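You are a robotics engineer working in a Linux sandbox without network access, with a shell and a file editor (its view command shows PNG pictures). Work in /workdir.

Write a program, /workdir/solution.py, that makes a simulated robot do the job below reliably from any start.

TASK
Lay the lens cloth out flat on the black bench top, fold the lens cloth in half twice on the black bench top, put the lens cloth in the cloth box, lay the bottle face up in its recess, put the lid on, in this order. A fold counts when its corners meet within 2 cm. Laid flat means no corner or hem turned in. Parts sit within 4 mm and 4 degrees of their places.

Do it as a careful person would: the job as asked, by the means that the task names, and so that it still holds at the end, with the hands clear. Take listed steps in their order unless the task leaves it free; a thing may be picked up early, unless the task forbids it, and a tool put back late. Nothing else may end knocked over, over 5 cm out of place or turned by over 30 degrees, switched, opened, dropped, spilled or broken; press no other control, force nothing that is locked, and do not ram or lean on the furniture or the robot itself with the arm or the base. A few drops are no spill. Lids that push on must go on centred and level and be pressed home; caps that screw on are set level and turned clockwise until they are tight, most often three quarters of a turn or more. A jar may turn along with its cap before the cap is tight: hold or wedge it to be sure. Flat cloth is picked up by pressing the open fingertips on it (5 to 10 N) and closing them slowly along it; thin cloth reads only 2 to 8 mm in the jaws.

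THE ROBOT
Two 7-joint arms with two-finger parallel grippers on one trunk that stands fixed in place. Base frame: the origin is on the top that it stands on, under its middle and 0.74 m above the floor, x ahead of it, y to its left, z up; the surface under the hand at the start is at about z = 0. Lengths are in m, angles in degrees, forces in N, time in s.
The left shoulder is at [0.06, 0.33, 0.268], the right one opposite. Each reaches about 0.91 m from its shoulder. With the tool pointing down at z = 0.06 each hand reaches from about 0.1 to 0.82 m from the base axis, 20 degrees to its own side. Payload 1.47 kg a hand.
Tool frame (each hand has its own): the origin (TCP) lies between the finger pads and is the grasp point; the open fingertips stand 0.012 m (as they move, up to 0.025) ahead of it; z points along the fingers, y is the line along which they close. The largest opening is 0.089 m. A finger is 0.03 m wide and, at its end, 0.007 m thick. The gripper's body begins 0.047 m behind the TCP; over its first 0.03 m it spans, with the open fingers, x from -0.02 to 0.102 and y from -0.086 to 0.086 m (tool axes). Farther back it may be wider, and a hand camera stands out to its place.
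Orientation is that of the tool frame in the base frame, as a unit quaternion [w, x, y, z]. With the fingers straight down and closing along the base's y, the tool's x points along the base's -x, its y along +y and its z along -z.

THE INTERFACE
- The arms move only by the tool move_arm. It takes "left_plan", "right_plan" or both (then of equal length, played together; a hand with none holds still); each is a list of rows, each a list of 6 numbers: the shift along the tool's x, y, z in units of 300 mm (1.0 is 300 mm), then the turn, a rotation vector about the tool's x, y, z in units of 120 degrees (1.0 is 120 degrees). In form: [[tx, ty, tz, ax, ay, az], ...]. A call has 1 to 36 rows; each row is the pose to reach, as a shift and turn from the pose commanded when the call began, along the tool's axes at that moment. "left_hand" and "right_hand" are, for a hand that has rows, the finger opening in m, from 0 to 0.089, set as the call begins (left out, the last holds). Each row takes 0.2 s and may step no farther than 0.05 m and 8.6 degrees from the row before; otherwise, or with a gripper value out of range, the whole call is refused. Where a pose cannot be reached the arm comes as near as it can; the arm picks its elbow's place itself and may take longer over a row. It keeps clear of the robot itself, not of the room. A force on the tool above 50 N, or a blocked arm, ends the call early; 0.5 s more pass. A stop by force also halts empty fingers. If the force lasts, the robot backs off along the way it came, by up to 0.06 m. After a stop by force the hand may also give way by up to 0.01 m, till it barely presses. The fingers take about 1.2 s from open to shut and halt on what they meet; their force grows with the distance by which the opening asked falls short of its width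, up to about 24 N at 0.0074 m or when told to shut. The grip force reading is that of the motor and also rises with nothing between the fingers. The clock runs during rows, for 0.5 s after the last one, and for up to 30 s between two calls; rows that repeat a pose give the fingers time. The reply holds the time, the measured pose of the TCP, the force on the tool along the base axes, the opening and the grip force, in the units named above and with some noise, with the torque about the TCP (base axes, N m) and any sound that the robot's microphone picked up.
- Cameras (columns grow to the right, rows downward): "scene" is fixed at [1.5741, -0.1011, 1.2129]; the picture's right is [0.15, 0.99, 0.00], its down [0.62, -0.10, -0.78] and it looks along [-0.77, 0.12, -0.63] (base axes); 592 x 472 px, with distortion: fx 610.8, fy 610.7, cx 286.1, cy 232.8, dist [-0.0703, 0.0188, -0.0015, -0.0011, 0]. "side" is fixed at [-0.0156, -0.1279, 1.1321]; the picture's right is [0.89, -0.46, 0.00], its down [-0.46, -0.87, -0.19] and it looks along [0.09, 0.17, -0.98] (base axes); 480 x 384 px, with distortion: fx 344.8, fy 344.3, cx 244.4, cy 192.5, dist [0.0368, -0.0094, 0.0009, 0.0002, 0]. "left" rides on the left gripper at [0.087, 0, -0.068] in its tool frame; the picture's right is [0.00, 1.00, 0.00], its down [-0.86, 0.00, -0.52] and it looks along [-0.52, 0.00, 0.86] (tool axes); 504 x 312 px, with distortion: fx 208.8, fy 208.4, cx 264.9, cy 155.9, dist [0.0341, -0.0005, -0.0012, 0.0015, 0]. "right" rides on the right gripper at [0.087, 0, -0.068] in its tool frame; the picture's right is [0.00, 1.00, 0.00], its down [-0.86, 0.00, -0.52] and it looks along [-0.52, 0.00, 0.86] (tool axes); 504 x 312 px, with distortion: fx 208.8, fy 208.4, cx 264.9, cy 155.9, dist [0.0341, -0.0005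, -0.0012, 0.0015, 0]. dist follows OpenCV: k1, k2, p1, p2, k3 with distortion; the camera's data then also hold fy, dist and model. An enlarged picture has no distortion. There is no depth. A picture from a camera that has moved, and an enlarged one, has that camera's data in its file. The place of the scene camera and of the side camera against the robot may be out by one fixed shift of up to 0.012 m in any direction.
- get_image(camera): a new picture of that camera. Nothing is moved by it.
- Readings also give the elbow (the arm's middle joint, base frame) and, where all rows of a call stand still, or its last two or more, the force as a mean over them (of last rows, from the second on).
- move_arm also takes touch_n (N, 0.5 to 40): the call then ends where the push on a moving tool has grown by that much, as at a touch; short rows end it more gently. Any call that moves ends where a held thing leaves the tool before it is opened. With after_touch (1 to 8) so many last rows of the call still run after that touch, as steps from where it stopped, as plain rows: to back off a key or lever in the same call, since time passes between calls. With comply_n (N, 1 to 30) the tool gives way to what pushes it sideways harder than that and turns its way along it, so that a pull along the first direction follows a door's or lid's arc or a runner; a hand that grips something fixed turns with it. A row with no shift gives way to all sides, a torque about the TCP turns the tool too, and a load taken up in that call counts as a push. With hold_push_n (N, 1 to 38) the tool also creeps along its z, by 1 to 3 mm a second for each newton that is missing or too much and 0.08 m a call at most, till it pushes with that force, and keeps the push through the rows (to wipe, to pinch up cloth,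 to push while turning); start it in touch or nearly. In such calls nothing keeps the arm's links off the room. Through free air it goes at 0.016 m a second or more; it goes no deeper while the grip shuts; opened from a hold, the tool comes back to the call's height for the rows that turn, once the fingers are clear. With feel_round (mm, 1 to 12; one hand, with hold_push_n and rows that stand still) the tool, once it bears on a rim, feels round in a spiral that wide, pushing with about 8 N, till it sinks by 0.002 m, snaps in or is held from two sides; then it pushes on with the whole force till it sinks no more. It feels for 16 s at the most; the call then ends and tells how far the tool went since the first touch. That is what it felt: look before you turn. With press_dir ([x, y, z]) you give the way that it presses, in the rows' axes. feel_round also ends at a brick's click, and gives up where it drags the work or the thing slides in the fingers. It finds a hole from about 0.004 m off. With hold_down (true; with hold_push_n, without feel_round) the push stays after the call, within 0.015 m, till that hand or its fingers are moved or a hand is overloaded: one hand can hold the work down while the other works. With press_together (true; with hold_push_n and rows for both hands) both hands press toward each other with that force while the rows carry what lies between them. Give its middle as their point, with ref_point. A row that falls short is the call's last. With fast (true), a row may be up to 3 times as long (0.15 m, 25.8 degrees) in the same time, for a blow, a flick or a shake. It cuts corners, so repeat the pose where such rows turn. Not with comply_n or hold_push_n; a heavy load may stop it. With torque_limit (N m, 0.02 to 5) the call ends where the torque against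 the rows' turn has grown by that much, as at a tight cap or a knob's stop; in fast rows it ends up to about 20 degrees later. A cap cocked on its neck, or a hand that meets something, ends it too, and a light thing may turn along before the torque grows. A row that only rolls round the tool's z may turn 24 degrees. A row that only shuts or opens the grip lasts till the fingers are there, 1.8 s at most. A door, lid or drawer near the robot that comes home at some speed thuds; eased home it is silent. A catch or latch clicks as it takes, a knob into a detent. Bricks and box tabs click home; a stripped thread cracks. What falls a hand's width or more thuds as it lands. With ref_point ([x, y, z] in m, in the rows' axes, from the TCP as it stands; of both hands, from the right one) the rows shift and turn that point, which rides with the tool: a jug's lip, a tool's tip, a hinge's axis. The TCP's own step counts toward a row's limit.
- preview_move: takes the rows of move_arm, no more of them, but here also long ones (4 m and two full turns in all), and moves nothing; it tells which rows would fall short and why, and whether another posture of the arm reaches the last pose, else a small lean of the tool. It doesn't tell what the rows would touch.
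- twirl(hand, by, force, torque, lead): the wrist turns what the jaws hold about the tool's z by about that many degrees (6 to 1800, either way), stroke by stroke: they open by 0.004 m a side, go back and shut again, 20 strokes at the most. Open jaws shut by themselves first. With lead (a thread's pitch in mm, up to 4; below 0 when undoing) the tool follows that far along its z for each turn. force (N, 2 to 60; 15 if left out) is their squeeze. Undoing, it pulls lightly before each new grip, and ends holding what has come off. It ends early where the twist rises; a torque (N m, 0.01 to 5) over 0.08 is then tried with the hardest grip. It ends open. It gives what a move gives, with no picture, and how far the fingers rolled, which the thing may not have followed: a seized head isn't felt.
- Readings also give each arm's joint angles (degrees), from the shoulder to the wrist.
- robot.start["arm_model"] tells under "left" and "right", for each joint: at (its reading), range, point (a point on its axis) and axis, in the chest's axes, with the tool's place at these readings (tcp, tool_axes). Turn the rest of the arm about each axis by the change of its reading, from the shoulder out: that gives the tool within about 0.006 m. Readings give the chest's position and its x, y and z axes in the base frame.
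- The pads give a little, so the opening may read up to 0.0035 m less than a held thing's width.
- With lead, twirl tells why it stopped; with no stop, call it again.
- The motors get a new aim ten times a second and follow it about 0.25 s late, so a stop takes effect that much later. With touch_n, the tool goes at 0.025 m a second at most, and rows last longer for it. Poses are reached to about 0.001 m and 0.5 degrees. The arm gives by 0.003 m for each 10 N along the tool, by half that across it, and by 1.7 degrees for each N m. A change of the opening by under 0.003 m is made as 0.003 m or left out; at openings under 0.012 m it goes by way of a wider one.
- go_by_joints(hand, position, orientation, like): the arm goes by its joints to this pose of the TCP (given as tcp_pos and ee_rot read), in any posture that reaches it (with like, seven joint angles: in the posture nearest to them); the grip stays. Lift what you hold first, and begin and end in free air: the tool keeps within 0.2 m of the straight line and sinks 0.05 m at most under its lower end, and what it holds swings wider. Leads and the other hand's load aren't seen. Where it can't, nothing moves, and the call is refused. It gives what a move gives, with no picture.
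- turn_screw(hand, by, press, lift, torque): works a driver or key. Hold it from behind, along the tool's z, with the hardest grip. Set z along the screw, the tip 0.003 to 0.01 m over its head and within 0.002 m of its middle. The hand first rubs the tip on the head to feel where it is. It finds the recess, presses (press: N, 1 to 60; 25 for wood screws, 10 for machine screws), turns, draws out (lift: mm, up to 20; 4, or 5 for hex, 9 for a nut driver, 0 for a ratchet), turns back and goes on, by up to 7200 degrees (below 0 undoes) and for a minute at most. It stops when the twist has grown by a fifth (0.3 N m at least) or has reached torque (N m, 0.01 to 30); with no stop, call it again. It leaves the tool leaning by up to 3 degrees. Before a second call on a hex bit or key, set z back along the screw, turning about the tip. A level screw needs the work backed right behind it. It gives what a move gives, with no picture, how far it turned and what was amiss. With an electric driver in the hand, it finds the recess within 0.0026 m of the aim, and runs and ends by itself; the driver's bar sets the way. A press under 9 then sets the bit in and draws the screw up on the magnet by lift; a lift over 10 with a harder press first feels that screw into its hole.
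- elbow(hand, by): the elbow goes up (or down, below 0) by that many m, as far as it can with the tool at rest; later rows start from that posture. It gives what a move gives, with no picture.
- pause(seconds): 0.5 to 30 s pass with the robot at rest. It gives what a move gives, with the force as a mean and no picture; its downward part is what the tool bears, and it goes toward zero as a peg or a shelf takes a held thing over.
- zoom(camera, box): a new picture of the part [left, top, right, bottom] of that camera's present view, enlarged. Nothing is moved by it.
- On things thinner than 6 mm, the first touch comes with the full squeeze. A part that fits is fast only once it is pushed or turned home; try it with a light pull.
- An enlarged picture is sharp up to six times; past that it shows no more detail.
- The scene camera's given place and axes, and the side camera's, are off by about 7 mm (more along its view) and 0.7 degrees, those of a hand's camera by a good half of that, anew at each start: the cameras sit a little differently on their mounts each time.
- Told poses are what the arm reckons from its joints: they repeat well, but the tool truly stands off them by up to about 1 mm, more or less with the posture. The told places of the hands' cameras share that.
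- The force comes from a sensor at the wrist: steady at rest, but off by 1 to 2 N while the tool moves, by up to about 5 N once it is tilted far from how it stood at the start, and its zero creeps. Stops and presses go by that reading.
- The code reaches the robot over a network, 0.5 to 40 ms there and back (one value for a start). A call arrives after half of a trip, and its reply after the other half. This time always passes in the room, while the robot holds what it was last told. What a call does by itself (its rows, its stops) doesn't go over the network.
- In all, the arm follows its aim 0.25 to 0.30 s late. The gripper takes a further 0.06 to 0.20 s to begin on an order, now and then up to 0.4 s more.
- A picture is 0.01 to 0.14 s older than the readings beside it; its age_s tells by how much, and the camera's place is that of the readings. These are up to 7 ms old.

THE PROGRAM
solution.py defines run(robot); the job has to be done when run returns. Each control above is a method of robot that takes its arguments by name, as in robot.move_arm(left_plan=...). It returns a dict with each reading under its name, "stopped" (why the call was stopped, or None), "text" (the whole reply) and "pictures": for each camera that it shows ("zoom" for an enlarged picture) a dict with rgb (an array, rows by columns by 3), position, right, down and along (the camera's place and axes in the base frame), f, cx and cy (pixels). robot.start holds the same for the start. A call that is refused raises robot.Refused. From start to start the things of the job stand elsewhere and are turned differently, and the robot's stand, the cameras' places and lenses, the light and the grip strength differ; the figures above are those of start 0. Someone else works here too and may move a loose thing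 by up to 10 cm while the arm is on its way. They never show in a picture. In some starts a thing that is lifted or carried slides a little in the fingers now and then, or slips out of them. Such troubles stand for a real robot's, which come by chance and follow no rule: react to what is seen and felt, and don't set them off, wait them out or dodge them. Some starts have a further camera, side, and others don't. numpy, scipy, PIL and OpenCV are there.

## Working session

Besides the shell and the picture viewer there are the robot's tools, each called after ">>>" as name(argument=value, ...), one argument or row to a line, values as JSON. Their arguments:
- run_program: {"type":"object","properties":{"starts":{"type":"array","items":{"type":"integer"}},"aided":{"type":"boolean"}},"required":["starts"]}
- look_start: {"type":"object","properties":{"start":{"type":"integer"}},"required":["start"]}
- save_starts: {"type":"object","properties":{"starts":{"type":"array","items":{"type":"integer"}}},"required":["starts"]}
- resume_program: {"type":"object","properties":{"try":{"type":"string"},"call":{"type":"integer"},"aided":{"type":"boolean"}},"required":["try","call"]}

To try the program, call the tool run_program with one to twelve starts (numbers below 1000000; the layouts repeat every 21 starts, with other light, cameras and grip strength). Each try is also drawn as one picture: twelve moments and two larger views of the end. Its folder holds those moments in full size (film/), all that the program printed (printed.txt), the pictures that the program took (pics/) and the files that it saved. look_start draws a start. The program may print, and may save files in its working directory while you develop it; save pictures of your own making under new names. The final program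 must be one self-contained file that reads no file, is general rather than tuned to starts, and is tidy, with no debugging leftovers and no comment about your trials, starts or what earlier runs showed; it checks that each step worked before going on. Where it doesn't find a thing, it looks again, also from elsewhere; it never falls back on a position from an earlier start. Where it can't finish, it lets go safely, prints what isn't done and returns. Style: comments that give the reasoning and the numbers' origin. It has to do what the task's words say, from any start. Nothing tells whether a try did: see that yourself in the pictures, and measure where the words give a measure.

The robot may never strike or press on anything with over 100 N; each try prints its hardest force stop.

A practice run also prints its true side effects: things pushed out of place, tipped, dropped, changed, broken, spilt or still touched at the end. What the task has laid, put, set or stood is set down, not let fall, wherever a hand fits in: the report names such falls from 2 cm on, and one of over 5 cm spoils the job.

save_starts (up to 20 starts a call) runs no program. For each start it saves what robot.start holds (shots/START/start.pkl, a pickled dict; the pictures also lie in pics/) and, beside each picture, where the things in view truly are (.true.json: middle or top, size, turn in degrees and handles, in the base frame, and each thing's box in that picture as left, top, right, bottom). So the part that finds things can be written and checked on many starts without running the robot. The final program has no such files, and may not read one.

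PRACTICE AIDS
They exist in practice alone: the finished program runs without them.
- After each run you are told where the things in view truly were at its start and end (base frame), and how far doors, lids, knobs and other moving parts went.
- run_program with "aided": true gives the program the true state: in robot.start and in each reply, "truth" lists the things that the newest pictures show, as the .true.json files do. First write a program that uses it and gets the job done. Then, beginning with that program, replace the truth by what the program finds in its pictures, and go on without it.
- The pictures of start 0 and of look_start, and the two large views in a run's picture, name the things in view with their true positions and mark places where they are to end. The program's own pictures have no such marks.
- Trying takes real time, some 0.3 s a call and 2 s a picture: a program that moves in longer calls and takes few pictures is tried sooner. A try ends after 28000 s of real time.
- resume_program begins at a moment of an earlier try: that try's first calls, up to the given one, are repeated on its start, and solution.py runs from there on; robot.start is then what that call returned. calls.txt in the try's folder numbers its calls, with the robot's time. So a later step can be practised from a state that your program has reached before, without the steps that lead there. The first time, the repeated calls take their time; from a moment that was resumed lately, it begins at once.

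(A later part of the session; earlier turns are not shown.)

```bash
cd /workdir && wc -l src/*.py dev/*.py && cat mk.sh && cat src/10_geometry.py src/20_arm.py
```

```text
   117 src/10_geometry.py
   336 src/20_arm.py
   288 src/30_sight.py
    59 src/40_cloth.py
   112 src/50_rigid.py
   300 src/60_job.py
   110 src/70_fold.py
    55 dev/base0.py
   113 dev/base1.py
   151 dev/base2.py
    57 dev/common.py
    82 dev/devlog.py
    61 dev/exp.py
    57 dev/exp2.py
    12 dev/exp3.py
    18 dev/exp4.py
     6 dev/exp5.py
    22 dev/exp6.py
    29 dev/f1.py
   111 dev/f2.py
    13 dev/f3.py
    47 dev/fake.py
    22 dev/k2.py
    43 dev/kin.py
    13 dev/lib6.py
    21 dev/lib7.py
    24 dev/lib8.py
    82 dev/lib9.py
    16 dev/mont.py
    17 dev/off.py
     9 dev/t1.py
    16 dev/t10.py
    13 dev/t11.py
    12 dev/t2.py
     9 dev/t3.py
    15 dev/t4.py
    12 dev/t5.py
    12 dev/t6.py
     4 dev/t7.py
    15 dev/t8.py
     9 dev/t9.py
    52 dev/vis0.py
  2572 total
#!/bin/bash
cat src/*.py > solution.py
[ -n "$1" ] && cat dev/devlog.py $1 >> solution.py
if [ -n "$2" ]; then python3 - >> solution.py <<P
import pickle,numpy as np
e,c,t=pickle.load(open('runs/$2/err.pkl','rb'))
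f=lambda d:{k:np.array(v).tolist() for k,v in d.items()}
print('STATE=',(f(e),f(c),[np.array(x).tolist() for x in t]))
P
fi
python3 -c "import ast;ast.parse(open('solution.py').read())"
import copy
from collections import namedtuple
from itertools import permutations

import cv2
import numpy as np
from scipy.ndimage import gaussian_filter1d, minimum_filter1d
from scipy.optimize import least_squares
from scipy.spatial.transform import Rotation as Rot

HANDS = ("left", "right")
SIDE = {"left": 1, "right": -1}
TIPS_DOWN = 0.026  # how far the ends of the shut fingers stand ahead of the TCP


class Trouble(Exception):
    """A step did not go as meant; the caller looks again and starts it anew."""


class Slip(Trouble):
    """A held thing has left the fingers."""


# ----------------------------------------------------------------- geometry
def unit(v):
    v = np.asarray(v, float)
    return v / max(np.linalg.norm(v), 1e-12)


def dist(a, b):
    return float(np.linalg.norm(np.subtract(a, b)))


def towards(deg):
    return np.array([np.cos(np.radians(deg)), np.sin(np.radians(deg))])


def bearing(v):
    return float(np.degrees(np.arctan2(v[1], v[0])))


def wrap(deg, period=360):
    return (deg + period / 2) % period - period / 2


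def left_of(v):
    return np.array([-v[1], v[0]])


def other(hand):
    return "left" if hand == "right" else "right"


def pose(xy, z, yaw=0.0, lean=(0.0, 0.0)):
    """A hand pose [x, y, z, yaw, lean x, lean y]. The fingers point down, the camera
    (tool +x) stands out towards yaw, and the wrist leans by |lean| degrees along lean.
    Unlike quaternions these numbers can be blended without crossing the wrist's stop."""
    return np.array([xy[0], xy[1], z, yaw, lean[0], lean[1]], float)


def tilts(leans):
    """The rotation that makes an upright hand lean so; for one lean or an array of them."""
    return Rot.from_rotvec(leans @ np.array([[0, 1, 0], [-1, 0, 0]]), degrees=True)


def rotation(q):
    return tilts(q[4:]) * Rot.from_euler("xz", [180, q[3]], degrees=True)


def pose_of(position, rot):
    up = -rot.apply([0, 0, 1])
    lean = unit(up[:2]) * np.degrees(np.arctan2(np.hypot(up[0], up[1]), up[2]))
    upright = tilts(-lean) * rot
    return np.r_[position, bearing(upright.apply([1, 0, 0])), lean]


def tip_pose(xy, z, yaw, lean=(0.0, 0.0)):
    """The pose that puts the ends of the shut fingers there."""
    q = pose(xy, z, yaw, lean)
    q[:3] -= rotation(q).apply([0, 0, TIPS_DOWN])
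    return q


def raised(q, z):
    return np.r_[q[:2], z, q[3:]]


def shifted(q, by):
    return np.r_[q[:2] + by, q[2:]]


def moved(q, old, new):
    """The pose q, taken along with a thing from one frame (x, y, yaw) to another."""
    turn = new[2] - old[2]
    spin = np.c_[towards(turn), towards(turn + 90)]
    return np.r_[new[:2] + spin @ (q[:2] - old[:2]), q[2], q[3] + turn, spin @ q[4:]]


def outside(points, frame, length, width, rounding=0.0):
    """How far points lie outside a rectangle with that frame (x, y, yaw); below 0 inside."""
    local = np.abs((points - frame[:2]) @ np.c_[towards(frame[2]), towards(frame[2] + 90)])
    over = local - np.array([length, width]) / 2 + rounding
    return np.linalg.norm(np.maximum(over, 0), axis=1) + np.minimum(over.max(axis=1), 0) - rounding


def corners_of(frame, length, width):
    along, across = towards(frame[2]) * length / 2, towards(frame[2] + 90) * width / 2
    return frame[:2] + np.array([along + across, -along + across, -along - across, along - across])


def apart(frame, size, other_frame, other_size):
    """How far the edge of one rectangle stays outside another."""
    ring = corners_of(frame, *size[:2])
    edge = np.vstack([np.linspace(ring[i - 1], ring[i], 15) for i in range(4)])
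    return outside(edge, other_frame, *other_size[:2]).min()


# --------------------------------------------------------------------- arms
# The wall stands right behind the bench, whose back edge is at x = -0.18; the robot's
# pole stands on the origin.
WALL_X = -0.17
POLE_RADIUS = 0.04
ARM_GAP = 0.012
# The hand as balls (x, y, z, radius in the tool frame): fingers, linkage, body, wrist, camera.
HAND_BALLS = np.array([[0, 0, 0, .03], [0, .04, -.055, .035], [0, -.04, -.055, .035],
                       [0, 0, -.10, .058], [0, 0, -.17, .048], [0, 0, -.247, .052],
                       [.087, 0, -.068, .028]])
CAMERA = np.array([0.087, 0, -0.068])  # the hand camera in the tool frame, and its right, down, along
CAMERA_AXES = np.array([[0, 1, 0], [-0.857, 0, -0.516], [-0.516, 0, 0.857]])
# How far the upper arm may lean back, in degrees. The first that clears the wall is used.
BACK_LIMITS = (28, 20, 40, 12, 4)
LEANS = np.array([(x, y) for x in range(-42, 43, 3) for y in range(-42, 43, 3) if np.hypot(x, y) <= 42], float)
PARK = {h: pose((0.42, 0.45 * SIDE[h]), 0.26) for h in HANDS}


def touch_height(q, opening):
    """The TCP's height at which the lowest corner of a fingertip meets the bench."""
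    corners = [[x, y * (opening / 2 + 0.005), 0.026] for x in (-0.012, 0.012) for y in (-1, 1)]
    return -rotation(q).apply(corners)[:, 2].min()


def gap_between(a, b):
    """The least gap between two sets of balls."""
    return (np.linalg.norm(a[:, None, :3] - b[None, :, :3], axis=2) - a[:, None, 3] - b[None, :, 3]).min()


class Arm:
    """One arm's kinematics. The controller keeps the arms neither off the wall nor safely
    off each other, so every move is played through on this model first."""

    def __init__(self, hand, model, chest):
        self.hand = hand
        self.at = np.array(model["at"])
        self.limits = np.array(model["range"])
        self.points = np.array(model["point"]) + chest
        self.axes = np.array([unit(a) for a in model["axis"]])
        self.tcp = np.array(model["tcp"]) + chest
        self.tool = np.array(model["tool_axes"]).T
        self.shoulder = self.points[0]
        self.upper = dist(self.points[3], self.points[1])
        self.fore = dist(self.points[4], self.points[3])
        self.hand_length = (self.tcp - self.points[5]) @ self.tool[:, 2]
        self.wrist_offset = dist(self.tcp - self.hand_length * self.tool[:, 2], self.points[5])
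        # the elbow joint sits beside the upper arm's axis, by this angle
        self.elbow_skew = np.degrees(np.arctan2(dist(self.points[3], self.points[2]),
                                                dist(self.points[2], self.points[1])))

    def forward(self, joints):
        turns = Rot.from_rotvec(self.axes * np.radians(joints - self.at)[:, None]).as_matrix()
        rot, shift, points, axes = np.eye(3), np.zeros(3), [], []
        for point, axis, turn in zip(self.points, self.axes, turns):
            points.append(rot @ point + shift)
            axes.append(rot @ axis)
            shift = shift + rot @ (point - turn @ point)
            rot = rot @ turn
        return rot @ self.tcp + shift, rot @ self.tool, np.array(points), np.array(axes)

    def follow(self, joints, q):
        """The joints after a short step to q: the controller takes the least joint motion."""
        goal = rotation(q).as_matrix()
        for _ in range(3):
            tcp, rot, points, axes = self.forward(joints)
            miss = np.r_[q[:3] - tcp, Rot.from_matrix(goal @ rot.T).as_rotvec()]
            jac = np.vstack([np.cross(axes, tcp - points).T, axes.T])
            joints = joints + np.degrees(jac.T @ np.linalg.solve(jac @ jac.T + 1e-5 * np.eye(6), miss))
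        return joints

    def posture(self, q):
        """The joints for q with the elbow up and the wrist unwound."""
        joints = np.array([-SIDE[self.hand] * self.heading(q), -10, 0, 115, 0, 70, 0])
        tcp, rot = self.forward(joints)[:2]
        start, goal = pose_of(tcp, Rot.from_matrix(rot)), np.r_[q[:3], self.yaw_near(q, q[3]), q[4:]]
        start[3] = self.yaw_near(start, start[3])
        for t in np.linspace(0.2, 1, 5):
            joints = self.follow(joints, start + (goal - start) * t)
        return joints

    def balls(self, joints):
        """Column, upper arm, elbow housings, forearm and hand, as balls."""
        tcp, rot, points, axes = self.forward(joints)
        top, elbow, wrist = points[2], points[3], points[4]
        arm = ([np.r_[self.shoulder - [0, 0, z], .07] for z in (0, .08, .16, .24)]
               + [np.r_[self.shoulder + (top - self.shoulder) * t, .06] for t in (.33, .67, 1)]
               + [np.r_[elbow + side * axes[3], .055] for side in (-.06, .06)]
               + [np.r_[elbow + (wrist - elbow) * t, .06] for t in (.2, .4, .6, .8, 1)])
        return np.vstack([arm, np.c_[tcp + HAND_BALLS[:, :3] @ rot.T, HAND_BALLS[:, 3]]])

    def room(self, joints):
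        """The arm's gap to the wall and the pole, the hand's to the arm's own column, and the
        camera's to the bench."""
        balls = self.balls(joints)
        gaps = np.minimum(balls[:, 0] - WALL_X, np.hypot(balls[:, 0], balls[:, 1]) - POLE_RADIUS) - balls[:, 3]
        return min(gaps.min(), gap_between(balls[:4], balls[-len(HAND_BALLS):]), balls[-1, 2] - balls[-1, 3])

    def heading(self, xy):
        return bearing(np.asarray(xy)[:2] - self.shoulder[:2])

    def radius(self, xy):
        return dist(np.asarray(xy)[:2], self.shoulder[:2])

    def yaw_near(self, xy, yaw, period=360):
        """The wrist is at mid-range with the camera pointing away from the shoulder."""
        return self.heading(xy) + wrap(yaw - self.heading(xy), period)

    def strain(self, tcp, leans, back_limit=BACK_LIMITS[0]):
        """How far the arm is from an easy posture with each of these leans (0: easy): it must
        be neither stretched, nor folded shut (the elbow's stop is at a span of 0.134), nor
        lean far back, unless it faces sideways, where the wall is not behind it."""
        up = tilts(leans).apply([0, 0, 1])
        flange = tcp + self.hand_length * up - self.shoulder
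        out = flange * [1, 1, 0]
        across = out - np.sum(up * out, axis=1)[:, None] * up
        wrist = flange - self.wrist_offset * across / np.linalg.norm(across, axis=1)[:, None]
        span = np.linalg.norm(wrist, axis=1)
        ahead = np.sum(wrist * out, axis=1) / np.linalg.norm(out, axis=1)
        opening = np.arccos(np.clip((self.upper ** 2 + span ** 2 - self.fore ** 2) / (2 * self.upper * span), -1, 1))
        back = np.degrees(np.arctan2(wrist[:, 2], ahead) + opening) - 90 + self.elbow_skew
        back -= 0.5 * np.maximum(np.abs(np.degrees(np.arctan2(out[:, 1], out[:, 0]))) - 40, 0)
        return (np.maximum(span - (self.upper + self.fore - 0.022), 0) + np.maximum(0.146 - span, 0)
                + np.maximum(back - back_limit, 0) * 0.005)

    def eased(self, q, back_limit=BACK_LIMITS[0]):
        """q with the least further lean, to or from the shoulder, that makes it an easy pose."""
        extra = np.array(sorted(np.arange(-50, 50.5, 0.5), key=abs))
        leans = q[4:] + extra[:, None] * towards(self.heading(q))
        return np.r_[q[:4], leans[np.argmin(self.strain(q[:3], leans, back_limit))]]


class Arms:
    """Checked motion of both arms."""

    def __init__(self, robot):
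        self.robot = robot
        self.now = robot.start
        chest = np.array(robot.start["chest position"])
        self.arm = {h: Arm(h, robot.start["arm_model"][h], chest) for h in HANDS}
        self.things = {}  # {thing: frame} of what the hands must keep clear of

    def frame(self, hand):
        w, x, y, z = self.now[hand + "_ee_rot"]
        return np.array(self.now[hand + "_tcp_pos"]), Rot.from_quat([x, y, z, w])

    def at(self, hand):
        q = pose_of(*self.frame(hand))
        q[3] = self.arm[hand].yaw_near(q, q[3])
        return q

    def joints(self, hand):
        return np.array(self.now[hand + "_joint angles"], float)

    def opening(self, hand):
        return self.now[hand + "_gripper_width"]

    def _rows(self, ways, step, turn, back_limit):
        """Poses, one per row, along the straight ways of one or both hands, in step."""
        fine = {h: [self.at(h)] for h in ways}
        for leg in zip(*ways.values()):
            goals = {h: np.r_[q[:3], self.arm[h].yaw_near(q, q[3]), q[4:]] for h, q in zip(ways, leg)}
            starts = {h: fine[h][-1] for h in ways}
            count = max(max(dist(goals[h][:3], starts[h][:3]) / step, dist(goals[h][3:], starts[h][3:]) / turn)
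                        for h in ways)
            count = max(1, int(np.ceil(count)))
            for h in ways:
                fine[h] += [starts[h] + (goals[h] - starts[h]) * (i + 1) / count for i in range(count)]
        if back_limit is None:
            return {h: fine[h][1:] for h in ways}
        fine = {h: fine[h][:1] + [self.arm[h].eased(q, back_limit) for q in fine[h][1:]] for h in ways}
        rows = {h: [] for h in ways}
        for i in range(1, len(next(iter(fine.values())))):
            parts = max(1, int(np.ceil(max(dist(fine[h][i][3:], fine[h][i - 1][3:]) for h in ways) / turn - 1e-6)))
            for h in ways:
                rows[h] += [fine[h][i - 1] + (fine[h][i] - fine[h][i - 1]) * (k + 1) / parts for k in range(parts)]
        return rows

    def gap(self, joints):
        """The gap between the arms with these joints; an arm that is not named stays as it is."""
        return gap_between(*(self.arm[h].balls(joints[h] if h in joints else self.joints(h)) for h in HANDS))

    def room(self, hand, joints):
        """The arm's gap to all that stands about."""
        balls = self.arm[hand].balls(joints)[-len(HAND_BALLS):]
        gaps = [np.hypot(np.maximum(outside(balls[:, :2], frame, *thing.size[:2]), 0),
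                         np.maximum(balls[:, 2] - thing.size[2], 0)) - balls[:, 3] for thing, frame in self.things.items()]
        return np.r_[(self.arm[hand].room(joints), *gaps)].min()

    def _objection(self, course):
        """What speaks against this course ({hand: joints} for each moment), or None. A move out
        of a tight place is fine as long as it makes nothing worse."""
        least_gap = min(ARM_GAP, self.gap({}) - 0.002)
        least_room = {h: min(0, self.room(h, self.joints(h)) - 0.003) for h in HANDS}
        for joints in course:
            for h, angles in joints.items():
                arm = self.arm[h]
                if (angles < arm.limits[:, 0] - 3).any() or (angles > arm.limits[:, 1] + 3).any():
                    return f"the {h} arm cannot reach that way"
                if self.room(h, angles) < least_room[h]:
                    return f"the {h} arm has no room that way"
            if self.gap(joints) < least_gap:
                return "the arms would meet"
        return None

    def _course(self, rows):
        joints = {h: self.joints(h) for h in rows}
        for row in zip(*rows.values()):
            joints = {h: self.arm[h].follow(joints[h], q) for h, q in zip(rows, row)}
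            yield joints

    def _play(self, rows, options):
        plans = {}
        for h in rows:
            origin, rot = self.frame(h)
            plans[h + "_plan"] = [[*(rot.inv().apply(q[:3] - origin) / 0.3),
                                   *((rot.inv() * rotation(q)).as_rotvec(degrees=True) / 120)] for q in rows[h]]
        self.now = self.robot.move_arm(**plans, **options)
        stopped = self.now["stopped"]
        if stopped and "held thing" in stopped:
            raise Slip(stopped)
        if stopped and "as much as was asked" not in stopped:
            raise Trouble(stopped)
        if not stopped and "out of reach" in self.now["text"]:
            for h in rows:
                if dist(self.at(h)[:3], rows[h][-1][:3]) > 0.008:
                    raise Trouble(f"the {h} hand fell short of its goal")
        return bool(stopped)

    def move(self, ways, grip=None, step=0.045, fast=False, exact=False, rest=0, **options):
        """Moves the hands through their waypoints ({hand: pose or list of poses}).
        exact: no lean is added to spare the arm. rest: so many further rows stand still at the
        end. Returns whether a touch that was asked for ended the move."""
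        ways = {h: np.atleast_2d(way) for h, way in ways.items()}
        # a row may step 0.05 m and 8.6 degrees, a fast row three times that
        step, turn = (0.10, 20) if fast else (step, 7.5)
        for back_limit in (None,) if exact else BACK_LIMITS:
            rows = self._rows(ways, step, turn, back_limit)
            objection = self._objection(self._course(rows))
            if objection is None:
                break
        else:
            raise Trouble(objection)
        rows = {h: r + r[-1:] * rest for h, r in rows.items()}
        if fast:
            options["fast"] = True
        if grip is not None:
            options.update({h + "_hand": grip for h in ways})
        for first in range(0, len(next(iter(rows.values()))), 36):
            if self._play({h: r[first:first + 36] for h, r in rows.items()}, options):
                return True
        return False

    def grip(self, hands, opening, **options):
        self.move({h: self.at(h) for h in hands}, grip=opening, exact=True, **options)

    def rise(self, hands, z, **options):
        if any(self.at(h)[2] < z - 0.003 for h in hands):
            self.move({h: raised(self.at(h), max(z, self.at(h)[2])) for h in hands}, **options)

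    def hop(self, hand, q):
        """Takes a free hand to q by its joints. That swings it round its shoulder, and undoes the
        drift of elbow and wrist that straight moves bring. If the direct way is barred, it goes by
        way of a pose farther out."""
        self.rise([hand], 0.10, fast=True)
        arm, goal = self.arm[hand], self.arm[hand].posture(q)
        detours = [pose(arm.shoulder[:2] + 0.36 * towards(heading), z, heading)
                   for heading in sorted((-65, -35, 0, 35, 65), key=lambda h: abs(h - arm.heading(q))) for z in (0.16, 0.3)]
        objection, refusals = None, 0
        for way in [[]] + [[detour] for detour in detours]:
            stops = [self.joints(hand)] + [arm.posture(via) for via in way] + [goal]
            course = np.vstack([np.linspace(a, b, 2 + int(np.abs(b - a).max() / 8))[1:] for a, b in zip(stops, stops[1:])])
            if min(arm.forward(joints)[0][2] for joints in course) < min(q[2], 0.10) - 0.015:
                continue
            objection = self._objection({hand: joints} for joints in course)
            if objection is None:
                objection = self._by_joints(hand, way + [q], stops[1:])
                if objection is None:
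                    return
                refusals += 1
                if refusals == 2:
                    break
        raise Trouble(objection or f"the {hand} hand would sweep the bench")

    def _by_joints(self, hand, way, postures):
        """Returns the controller's objection, if it has one."""
        for q, joints in zip(way, postures):
            x, y, z, w = rotation(q).as_quat()
            try:
                self.now = self.robot.go_by_joints(hand=hand, position=list(q[:3]), orientation=[w, x, y, z], like=list(joints))
            except self.robot.Refused as refusal:
                return str(refusal)
            if self.now["stopped"]:
                raise Trouble(self.now["stopped"])
        return None

    def park(self, *hands):
        for hand in hands:
            if dist(self.at(hand)[:3], PARK[hand][:3]) > 0.02:
                self.hop(hand, PARK[hand])

    def suits(self, hand, q):
        """Whether that pose is easy for the arm and leaves it room."""
        arm = self.arm[hand]
        if arm.strain(q[:3], q[None, 4:])[0] > 0 or abs(wrap(q[3] - arm.heading(q))) > 150:
            return False
        joints = arm.posture(q)
        return self.room(hand, joints) > 0.008 and self.gap({hand: joints}) > ARM_GAP + 0.008

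    def _cheapest(self, hand, poses, costs):
        easy = np.flatnonzero(self.arm[hand].strain(poses[:, :3], poses[:, 4:]) == 0)
        for i in easy[np.argsort(costs[easy])][:300]:
            if self.suits(hand, poses[i]):
                return poses[i]
        raise Trouble(f"the {hand} hand has no room at {np.round(poses[:, :2].mean(axis=0), 2)}")

    def grasp_pose(self, hand, xy, z, yaw):
        """A pose for closing the fingers there. If the hand has to lean, it does so mainly about
        the line of closing, so that both fingertips stay at one height."""
        poses = np.array([pose(xy, z, self.arm[hand].yaw_near(xy, yaw), lean) for lean in LEANS])
        return self._cheapest(hand, poses, np.hypot(LEANS @ towards(yaw), 4 * LEANS @ towards(yaw + 90)))

    def view_pose(self, hand, xy, height, yaws):
        """A pose whose camera, at that height, looks steeply down at xy. The fingers fill the
        picture's lower part, so xy is put 9 degrees above its middle: 22 off the tool's axis."""
        poses, costs = [], []
        leans = LEANS[(LEANS % 6 == 0).all(axis=1)]
        for rank, yaw in enumerate(yaws):
            rots = tilts(leans) * rotation(pose(xy, 0, yaw))
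            rays = rots.apply([-np.sin(np.radians(22)), 0, np.cos(np.radians(22))])
            tcps = np.r_[xy, 0] + rays * height / rays[:, 2:] - rots.apply(CAMERA)
            slant = np.degrees(np.arccos(-rays[:, 2]))
            poses.append(np.c_[tcps, np.full(len(leans), yaw), leans][slant < 55])
            costs.append((slant + 0.7 * np.linalg.norm(leans, axis=1) + 4 * rank)[slant < 55])
        return self._cheapest(hand, np.vstack(poses), np.concatenate(costs))
```

```bash
cd /workdir && cat src/30_sight.py src/40_cloth.py src/50_rigid.py
```

```text
# -------------------------------------------------------------------- sight
# The colour tests compare channels with each other, so they hold in any light.
def is_yellow(r, g, b):
    return (np.minimum(r, g) - b > 0.3 * np.maximum(r, g) + 6) & (g > 0.68 * r) & (g < 1.25 * r)


def is_blue(r, g, b):
    return (b - r > 0.24 * b + 5) & (b > 1.02 * g) & (g > r)


def is_green(r, g, b):
    return (g - r > 0.14 * g + 6) & (g > 1.03 * b)


class View:
    """An undistorted picture and the place it was taken from."""

    def __init__(self, picture, cast=1.0):
        self.rgb = cv2.GaussianBlur((picture["rgb"] / cast).astype(np.float32), (0, 0), 0.8)
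        self.position = np.array(picture["position"])
        self.axes = np.array([picture["right"], picture["down"], picture["along"]])
        self.f, self.middle = picture["f"], np.array([picture["cx"], picture["cy"]])
        # where a thing's outline is not its own: along the frame, and at the fingers
        self.blind = np.ones(self.rgb.shape[:2], np.uint8)
        self.blind[3:-3, 3:-3] = 0
        self.doubt = 0.0  # by how much the camera may be off along its view

    def remounted(self, error):
        """This view with the camera shifted and turned (m, rad, along its own axes)."""
        view = copy.copy(self)
        view.position = self.position + error[:3] @ self.axes
        view.axes = Rot.from_rotvec(error[3:]).as_matrix().T @ self.axes
        return view

    def pixels(self, points):
        rays = (np.asarray(points) - self.position) @ self.axes.T
        return self.middle + self.f * rays[..., :2] / np.maximum(rays[..., 2:], 1e-3)

    def on_plane(self, pixels, z):
        rays = np.c_[(pixels - self.middle) / self.f, np.ones(len(pixels))] @ self.axes
        return self.position[:2] + rays[:, :2] * (z - self.position[2]) / np.minimum(rays[:, 2:], -0.05)

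    def colours(self, pixels):
        pixels = pixels.astype(np.float32)
        return cv2.remap(self.rgb, pixels[..., 0], pixels[..., 1], cv2.INTER_LINEAR, borderMode=cv2.BORDER_REPLICATE)

    def sample(self, frame, along, across, z):
        """The colours, as (r, g, b), on a grid of points given in a thing's frame."""
        u, v = np.meshgrid(along, across, indexing="ij")
        xy = frame[:2] + u[..., None] * towards(frame[2]) + v[..., None] * towards(frame[2] + 90)
        return np.moveaxis(self.colours(self.pixels(np.dstack([xy, np.full(u.shape, z)]))), 2, 0)

    def patches(self, colour, z, least):
        """The patches of that colour with at least that area at the height z, largest first, as
        (area, outline in pixels, which of these pixels are truly the patch's edge)."""
        mask = colour(*np.moveaxis(self.rgb, 2, 0)).astype(np.uint8)
        found = []
        for contour in cv2.findContours(mask, cv2.RETR_EXTERNAL, cv2.CHAIN_APPROX_NONE)[0]:
            edge = contour[:, 0]
            area = cv2.contourArea(self.on_plane(edge, z).astype(np.float32))
            if area >= least and len(edge) >= 12:
                found.append((area, self._sharpened(edge), self.blind[edge[:, 1], edge[:, 0]] == 0))
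        return sorted(found, key=lambda patch: -patch[0])

    def _sharpened(self, edge):
        """Moves each pixel of an outline across it, to where the colour changes fastest."""
        normals = (np.roll(edge, -3, axis=0) - np.roll(edge, 3, axis=0))[:, ::-1] * [1, -1]
        normals = normals / np.maximum(np.linalg.norm(normals, axis=1, keepdims=True), 1)
        steps = np.arange(-3, 3.1, 0.5)
        profiles = self.colours(edge[:, None] + steps[:, None] * normals[:, None])
        weights = np.sum(np.diff(profiles, axis=1) ** 2, axis=2) ** 2 + 1e-6
        return edge + normals * (weights @ (steps[1:] - 0.25) / weights.sum(axis=1))[:, None]


class Thing:
    """A rigid thing. It is found by a coloured part that is an upright rectangular block.
    A frame is (x, y, yaw), with yaw along the length."""
    name = colour = length = width = bottom = top = None
    size = None      # length, width and height of the whole thing
    rounding = 0.0
    close_up = 0.35  # the camera's height for a measurement

    def misses(self, view, edge, frame, lift=0.0):
        """By how much the rays through these edge pixels miss the block's outline."""
        return np.min([outside(view.on_plane(edge, z + lift), frame, self.length, self.width, self.rounding)
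                       for z in np.linspace(self.bottom, self.top, 3)], axis=0)

    def _fit(self, view, edge, lift):
        middle, _, yaw = cv2.minAreaRect(view.on_plane(edge, self.top + lift).astype(np.float32))

        def costs(x):
            nearer = view.remounted(np.r_[0, 0, x[3] * view.doubt, 0, 0, 0])
            return np.r_[self.misses(nearer, edge, x[:3], lift), 0.001 * x[3]]

        fits = []
        for turn in (0, 90):
            x = np.r_[middle, yaw + turn, 0]
            for scale in (0.05 * self.width, 0.015 * self.width):
                fit = least_squares(costs, x, loss="cauchy", f_scale=scale, x_scale=[0.001, 0.001, 0.5, 0.1],
                                    bounds=([-np.inf] * 3 + [-1], [np.inf] * 3 + [1]))
                x = fit.x
            fits.append(fit)
        return min(fits, key=lambda f: f.cost)

    def spot(self, view, lift=0.0):
        """The thing's frame and its edge pixels, or None if the view does not show it. It
        stands that much above the bench."""
        full = self.length * self.width
        for area, edge, true in view.patches(self.colour, self.top + lift, 0.35 * full):
            # a block's outline is convex: dents in it come from glare, or from things in front
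            hull = cv2.convexHull(edge.astype(np.float32))
            true = true & [cv2.pointPolygonTest(hull, tuple(pixel), True) < 3 for pixel in edge]
            if area < 2 * full and true.mean() > 0.3:
                edge = edge[true][::1 + true.sum() // 300]
                fit = self._fit(view, edge, lift)
                if np.mean(np.abs(fit.fun) < 0.04 * self.width + 0.002) > 0.65:
                    frame = self.recognise(view, fit.x[:3], lift)
                    if frame is not None:
                        return frame, edge
        return None

    def recognise(self, view, block, lift):
        """The thing's frame, given its block's, or None if that block is something else."""
        raise NotImplementedError


# The kit's sizes are as measured on it.
class Box(Thing):
    """Its yaw points from the bottle's end, which holds dark foam, to the cloth's end."""
    name, colour = "box", staticmethod(is_blue)
    length, width, bottom, top, rounding = 0.28, 0.21, 0.0, 0.05, 0.005
    size = (0.28, 0.21, 0.05)

    def recognise(self, view, block, lift):
        for frame in (block, block + [0, 0, 180]):
            r, g, b = view.sample(frame, np.linspace(-0.11, -0.08, 5), [-0.08, -0.07, 0.07, 0.08], 0.02)
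            if np.mean(~is_blue(r, g, b) & ~is_yellow(r, g, b)) > 0.5:
                return np.r_[frame[:2], wrap(frame[2])]
        return None


class Lid(Thing):
    """A plate on a low lip, with a dark knob in its middle."""
    name, colour = "lid", staticmethod(is_blue)
    length, width, bottom, top = 0.284, 0.214, 0.008, 0.012
    size = (0.284, 0.214, 0.012)
    # It is held by the knob: that is so thick, the fingertips stay so high, and the hand may be so turned.
    thickness, tips_at, turns = 0.034, 0.015, (0, 90, 180, 270)

    def recognise(self, view, block, lift):
        knob = is_blue(*view.sample(block, [-0.004, 0.004], [-0.004, 0.004], 0.034 + lift))
        plate = is_blue(*view.sample(block, [-0.1, -0.08, 0.08, 0.1], [-0.07, 0.07], self.top + lift))
        return block if knob.mean() < 0.5 and plate.mean() > 0.7 else None


class Bottle(Thing):
    """Found by its green label. Its yaw points to the cap."""
    name, colour = "bottle", staticmethod(is_green)
    length, width, bottom, top = 0.050, 0.022, 0.028, 0.028
    size = (0.108, 0.034, 0.028)
    thickness, tips_at, turns = 0.034, 0.010, (0, 180)
    close_up = 0.24
    label_offset = 0.016  # from the label's middle to the bottle's

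    def recognise(self, view, block, lift):
        z = self.top + lift
        rim = view.sample(block, [-0.031, 0.031], [-0.006, 0.006], z)
        if np.median(rim[0]) < 1.3 * view.sample(block, [-0.022, 0.022], [-0.009, 0.009], z)[0].mean():
            return None  # no white body round it

        def cap_ahead(frame):
            # The label reads towards the cap, and its lower line is the longer one. Also the
            # cap is darker than the bench.
            ends = np.r_[np.linspace(-0.02, -0.013, 8), np.linspace(0.013, 0.02, 8)]
            line = view.sample(frame, ends, np.linspace(-0.006, -0.002, 5), z)[0].mean()
            cap = view.sample(frame, np.linspace(0.048, 0.064, 5), np.linspace(-0.008, 0.008, 5), 0.02 + lift).mean()
            return np.log(line + 1) - 0.3 * np.log(cap + 1)

        frame = max((block, block + [0, 0, 180]), key=cap_ahead)
        return np.r_[frame[:2] + self.label_offset * towards(frame[2]), wrap(frame[2])]


BOX, LID, BOTTLE = Box(), Lid(), Bottle()
# Where the hands look when they search; each view shows some 0.3 m round its place.
SEARCH = {"left": [(0.3, 0.36), (0.3, 0.05), (0.25, 0.58), (0.15, 0.1)],
          "right": [(0.3, -0.36), (0.17, -0.13), (0.17, -0.54), (0.35, 0.0)]}


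class Eyes:
    """Takes pictures with the hands' cameras and corrects for how these truly sit."""

    def __init__(self, arms):
        self.arms = arms
        self.lens = {h: arms.robot.get_image(camera=h)["pictures"][h] for h in HANDS}
        self.cast = {h: self._cast(self.lens[h]["rgb"]) for h in HANDS}
        self.error = {h: np.zeros(6) for h in HANDS}

    @staticmethod
    def _cast(rgb):
        """The camera's colour cast, from the bench top, which is the commonest dark grey."""
        pixels = rgb.reshape(-1, 3).astype(float)
        light = pixels.max(axis=1)
        grey = np.median(pixels[(light > 35) & (light < 130) & (np.ptp(pixels, axis=1) < 0.25 * light)], axis=0)
        return grey / grey.mean() * [1.015, 1, 0.985]  # the bench itself is slightly bluish

    def snap(self, hand, point=None, radius=None):
        """A picture, enlarged to the ball of that radius round the point if one is given."""
        lens = self.lens[hand]
        size = np.array(lens["rgb"].shape[1::-1])
        tcp, rot = self.arms.frame(hand)
        box = np.r_[0, 0, size]
        if point is not None:
            ray = CAMERA_AXES @ (rot.inv().apply(point - tcp) - CAMERA)
            middle = np.clip([lens["cx"], lens["cy"]] + lens["f"] * ray[:2] / ray[2], 0, size)
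            half = max(lens["f"] * radius / ray[2], 20)
            box = np.r_[np.maximum(middle - half, 0), np.minimum(middle + half, size)]
        picture = self.arms.robot.zoom(camera=hand, box=[int(v) for v in box])["pictures"]["zoom"]
        view = View(picture, self.cast[hand]).remounted(self.error[hand])
        view.doubt = 0.0 if self.error[hand].any() else 0.025
        gap = self.arms.opening(hand) / 2
        tip = 0.028 - 0.28 * gap  # the fingers draw back as they open
        for side in (-1, 1):
            corners = [[x, side * (gap + y), z] for x in (-0.019, 0.019)
                       for y, z in ((-0.004, tip), (0.012, tip), (-0.004, -0.04), (0.04, -0.04))]
            hull = cv2.convexHull(view.pixels(tcp + rot.apply(corners)).astype(np.int32))
            cv2.fillConvexPoly(view.blind, hull, 1)
        return view

    def look(self, hand, xy, height, radius=None, yaw=None):
        """Brings the hand's camera over xy and takes a picture."""
        arms = self.arms
        yaws = arms.arm[hand].heading(xy) + np.array([0, -45, 45, -90, 90]) if yaw is None else [yaw]
        q = arms.view_pose(hand, xy, height, yaws)
        if dist(arms.at(hand), q) > 0.01:
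            arms.hop(hand, q)
        if arms.opening(hand) < 0.085:
            arms.grip([hand], 0.089)
        return self.snap(hand, None if radius is None else np.r_[xy, 0], radius)

    def find(self, hand, thing, guess=None, lift=0.0):
        """The thing's frame, measured from close by. Where it is not at the guess, the hand
        looks over its part of the bench from several places."""
        for place in [None] + SEARCH[hand]:
            try:
                if place is not None:
                    seen = thing.spot(self.look(hand, np.array(place), 0.42, 0.3), lift)
                    guess = None if seen is None else seen[0]
                for _ in range(3 if guess is not None else 0):
                    seen = thing.spot(self.look(hand, guess[:2], thing.close_up + lift, 0.55 * thing.length + 0.06), lift)
                    if seen is None:
                        break
                    if dist(seen[0][:2], guess[:2]) < 0.03:
                        return seen[0]
                    guess = seen[0]
            except Trouble as trouble:
                print(f"looking for the {thing.name}: {trouble}")
        raise Trouble(f"the {thing.name} is not to be seen")

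    def calibrate(self, hand, thing, frame):
        """Each camera sits some 4 mm and half a degree off its told place. A thing of known size,
        seen from three sides, shows by how much: only the true mount makes the views agree."""
        heading = np.clip(self.arms.arm[hand].heading(frame), -30, 30)
        self.error[hand] = np.zeros(6)
        sights = []
        for turn, height in ((-75, 0.35), (0, 0.30), (75, 0.35)):
            view = self.look(hand, frame[:2], height, 0.21, heading + turn)
            seen = thing.spot(view)
            if seen is None:
                raise Trouble(f"the {thing.name} was not seen from all sides")
            sights.append((view, seen[1]))

        def misses(x):
            return np.concatenate([thing.misses(view.remounted(x[:6]), edge, x[6:]) for view, edge in sights])

        def costs(x, scale):
            # stray pixels saturate; all edges together count as 30 readings good to 0.5 mm
            edges = scale * np.arctan(misses(x) / scale)
            return np.r_[edges / 0.0005 * np.sqrt(30 / len(edges)), x[:3] / [0.004, 0.004, 0.008], x[3:6] / np.radians(0.4)]

        x = np.r_[np.zeros(6), frame]
        for scale in (0.015, 0.004, 0.001):
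            x = least_squares(costs, x, args=(scale,), x_scale=[.001] * 3 + [.003] * 3 + [.001, .001, .5]).x
        if np.mean(np.abs(misses(x)) < 0.002) < 0.8:
            raise Trouble(f"the views of the {thing.name} disagree")
        self.error[hand] = x[:6]
        return x[6:]


# -------------------------------------------------------------------- cloth
CLOTH = 0.315  # the length of a hem


class Outline:
    """The cloth's outline on the bench, anticlockwise, with a point for each millimetre.
    Folds inside it hardly show, so all judgements go by the outline alone."""

    def __init__(self, view, z=0.002):
        patches = view.patches(is_yellow, z, 0.0006)
        if not patches:
            raise Trouble("the cloth is not in view")
        self.area, edge, true = patches[0]
        ring = view.on_plane(edge, z)
        if cv2.contourArea(ring.astype(np.float32), True) < 0:
            ring, true = ring[::-1], true[::-1]
        ring = gaussian_filter1d(ring, 1, axis=0, mode="wrap")
        way = np.r_[0, np.cumsum(np.linalg.norm(np.roll(ring, -1, axis=0) - ring, axis=1))][:-1]
        marks = np.arange(0, way[-1], 0.001)
        self.points = np.c_[np.interp(marks, way, ring[:, 0]), np.interp(marks, way, ring[:, 1])]
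        self.true = np.interp(marks, way, true) > 0.5
        self.middle = (self.points.min(axis=0) + self.points.max(axis=0)) / 2
        self.share = self.area / CLOTH ** 2

    def bends(self, reach=25):
        """For each point the inner angle and its bisector, judged over so many mm to each side."""
        back, on = (np.roll(self.points, k, axis=0) - self.points for k in (reach, -reach))
        onward = np.degrees(np.arctan2(on[:, 1], on[:, 0]))
        angles = (np.degrees(np.arctan2(back[:, 1], back[:, 0])) - onward) % 360
        return angles, wrap(onward + angles / 2)

    def tip(self, index):
        angles, inward = self.bends()
        return Tip(self.points[index], inward[index], angles[index])

    def farthest(self, direction, near):
        """The tip that reaches farthest that way within 4 cm of near; on a plain edge, the nearest point."""
        away = np.linalg.norm(self.points - near, axis=1)
        return self.tip(int(np.argmax(self.points @ towards(direction) - 0.25 * away - (away > 0.04) - ~self.true)))

    def tips(self, widest=135):
        """The outline's tips, in order."""
        angles = self.bends()[0]
        sharpest = minimum_filter1d(angles, 61, mode="wrap")
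        return [self.tip(i) for i in np.flatnonzero((angles == sharpest) & (angles < widest) & self.true)]

    def fit(self, length, width):
        """The frame of the rectangle of that size that fits best, how far the outline strays from
        it, and how far the rectangle's corners lie from the outline."""
        middle, (a, b), yaw = cv2.minAreaRect(self.points.astype(np.float32))
        fit = least_squares(lambda f: outside(self.points[self.true][::3], f, length, width),
                            np.r_[middle, yaw + 90 * (a < b)], loss="soft_l1", f_scale=0.003, x_scale=[.001, .001, .5])
        gaps = [np.linalg.norm(self.points - corner, axis=1).min() for corner in corners_of(fit.x, length, width)]
        return fit.x, np.abs(fit.fun).max(), np.array(gaps)


Tip = namedtuple("Tip", "xy inward angle")


# ------------------------------------------------------------- rigid things
BENCH_FRONT = 0.515
BOX_FLOOR = 0.004
LID_SEAT = 0.042   # the lid rises by this from the bench to its seat: the box's height less its lip
RECESS = -0.100    # the places of the bottle's recess and of the cloth's compartment along the box
COMPARTMENT = 0.038


class Porter:
    """Finds and carries the box's lid and the bottle."""

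    def __init__(self, arms, eyes):
        self.arms, self.eyes = arms, eyes
        self.things = arms.things

    def locate(self, thing, hand):
        """Measures where the thing now stands. If that hand does not find it, the other one searches."""
        guess = self.things.get(thing)
        for searcher in (hand, other(hand)):
            self.arms.park(other(searcher))
            try:
                self.things[thing] = self.eyes.find(searcher, thing, guess)
                return self.things[thing]
            except Trouble as trouble:
                print(f"{searcher} hand: {trouble}")
        raise Trouble(f"the {thing.name} was not found")

    def grips(self, hand, thing, frame, goal, lift=0.0, floor=0.0):
        """The poses for taking the thing at its frame and for putting it down at the goal, either way
        round, or None. They lean as little as will do, and only about the line of closing, so that
        the pads stay flat on the thing. Leaning away from the camera lets that see what is held."""
        for lean in sorted(range(-42, 22, 3), key=lambda degrees: max(-degrees, 3 * degrees)):
            pairs = []
            for turn in thing.turns:
                q = pose(frame[:2], 0, frame[2] + turn, lean * towards(frame[2] + turn))
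                q[2] = touch_height(q, thing.thickness) + thing.tips_at
                pairs += [[raised(q, q[2] + lift), raised(moved(q, frame, goal + [0, 0, flip]), q[2] + floor)] for flip in (0, 180)]
            for pair in pairs:
                for q in pair:
                    q[3] = self.arms.arm[hand].yaw_near(q, q[3])
            for first, last in sorted(pairs, key=lambda p: 2 * abs(p[1][3] - p[0][3]) + abs(p[0][3] - self.arms.arm[hand].heading(frame))):
                if all(self.arms.suits(hand, raised(q, q[2] + up)) for q in (first, last) for up in (0, 0.06)):
                    return first, last
        return None

    def pick_up(self, hand, thing, q, spare):
        """Closes the fingers on the thing, coming down with that much to spare between them."""
        arms = self.arms
        arms.hop(hand, arms.arm[hand].eased(raised(q, 0.12)))
        arms.grip([hand], thing.thickness + spare)
        arms.move({hand: raised(q, max(q[2] + 0.03, 0.08))}, exact=True)
        if arms.move({hand: q}, exact=True, touch_n=6):
            raise Trouble(f"the fingers met something above the {thing.name}")
        arms.grip([hand], 0.0)
        self._check_grip(hand, thing)

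    def _check_grip(self, hand, thing):
        if abs(self.arms.opening(hand) - thing.thickness) > 0.004:
            raise Slip(f"the {thing.name} is not in the fingers")

    def swing(self, hand, thing, goal):
        """Takes the held thing to the goal pose, at that pose's height. Beside the arm's column it goes
        round that, and it is turned mostly where it is the farthest from it."""
        arm = self.arms.arm[hand]
        pivot = np.r_[arm.shoulder[:2], 0]

        def to_front(q):
            excess = arm.heading(q) - np.clip(arm.heading(q), -45, 45)
            return [moved(q, pivot, pivot - [0, 0, turn]) for turn in np.linspace(0, excess, 1 + int(abs(excess) / 10 + 0.99))]

        out, back = to_front(raised(self.arms.at(hand), goal[2])), to_front(goal)[::-1]
        first, last = out[-1], back[0]
        turn = arm.yaw_near(last, last[3]) - first[3]
        for t in np.linspace(0, 1, 3 + int(abs(turn) / 12))[1:-1]:
            share = t ** 2 if arm.radius(last) > arm.radius(first) else 1 - (1 - t) ** 2
            out.append(moved(first, np.r_[first[:2], 0], np.r_[first[:2] + t * (last - first)[:2], turn * share]))
        self.arms.move({hand: out + back}, step=0.03, exact=thing is LID)
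        self.arms.move({hand: goal}, exact=True)
        self._check_grip(hand, thing)

    def lower(self, hand, q):
        """Lowers the held thing until it stands. Returns how far above q that is."""
        self.arms.move({hand: raised(q, q[2] - 0.006)}, exact=True, touch_n=5)
        return self.arms.at(hand)[2] - q[2]

    def release(self, hand, thing, spare=0.012):
        self.arms.grip([hand], thing.thickness + spare)
        self.arms.move({hand: raised(self.arms.at(hand), 0.135)})

    def shift(self, thing, goals):
        """Has the right hand put the thing on the bench, at the first of the goals that it can reach."""
        self.locate(thing, "right")
        self.arms.park("left")
        frame = self.things.pop(thing)
        try:
            for goal in goals:
                poses = self.grips("right", thing, frame, goal)
                if poses is not None:
                    break
            else:
                raise Trouble(f"the {thing.name} is out of the right hand's reach")
            first, last = poses
            self.pick_up("right", thing, first, 0.03)
            self.swing("right", thing, raised(last, last[2] + 0.045))
            self.arms.move({"right": raised(last, last[2] + 0.01)}, exact=True)
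            self.lower("right", last)
            self.release("right", thing)
            frame = goal
        finally:
            self.things[thing] = frame
```

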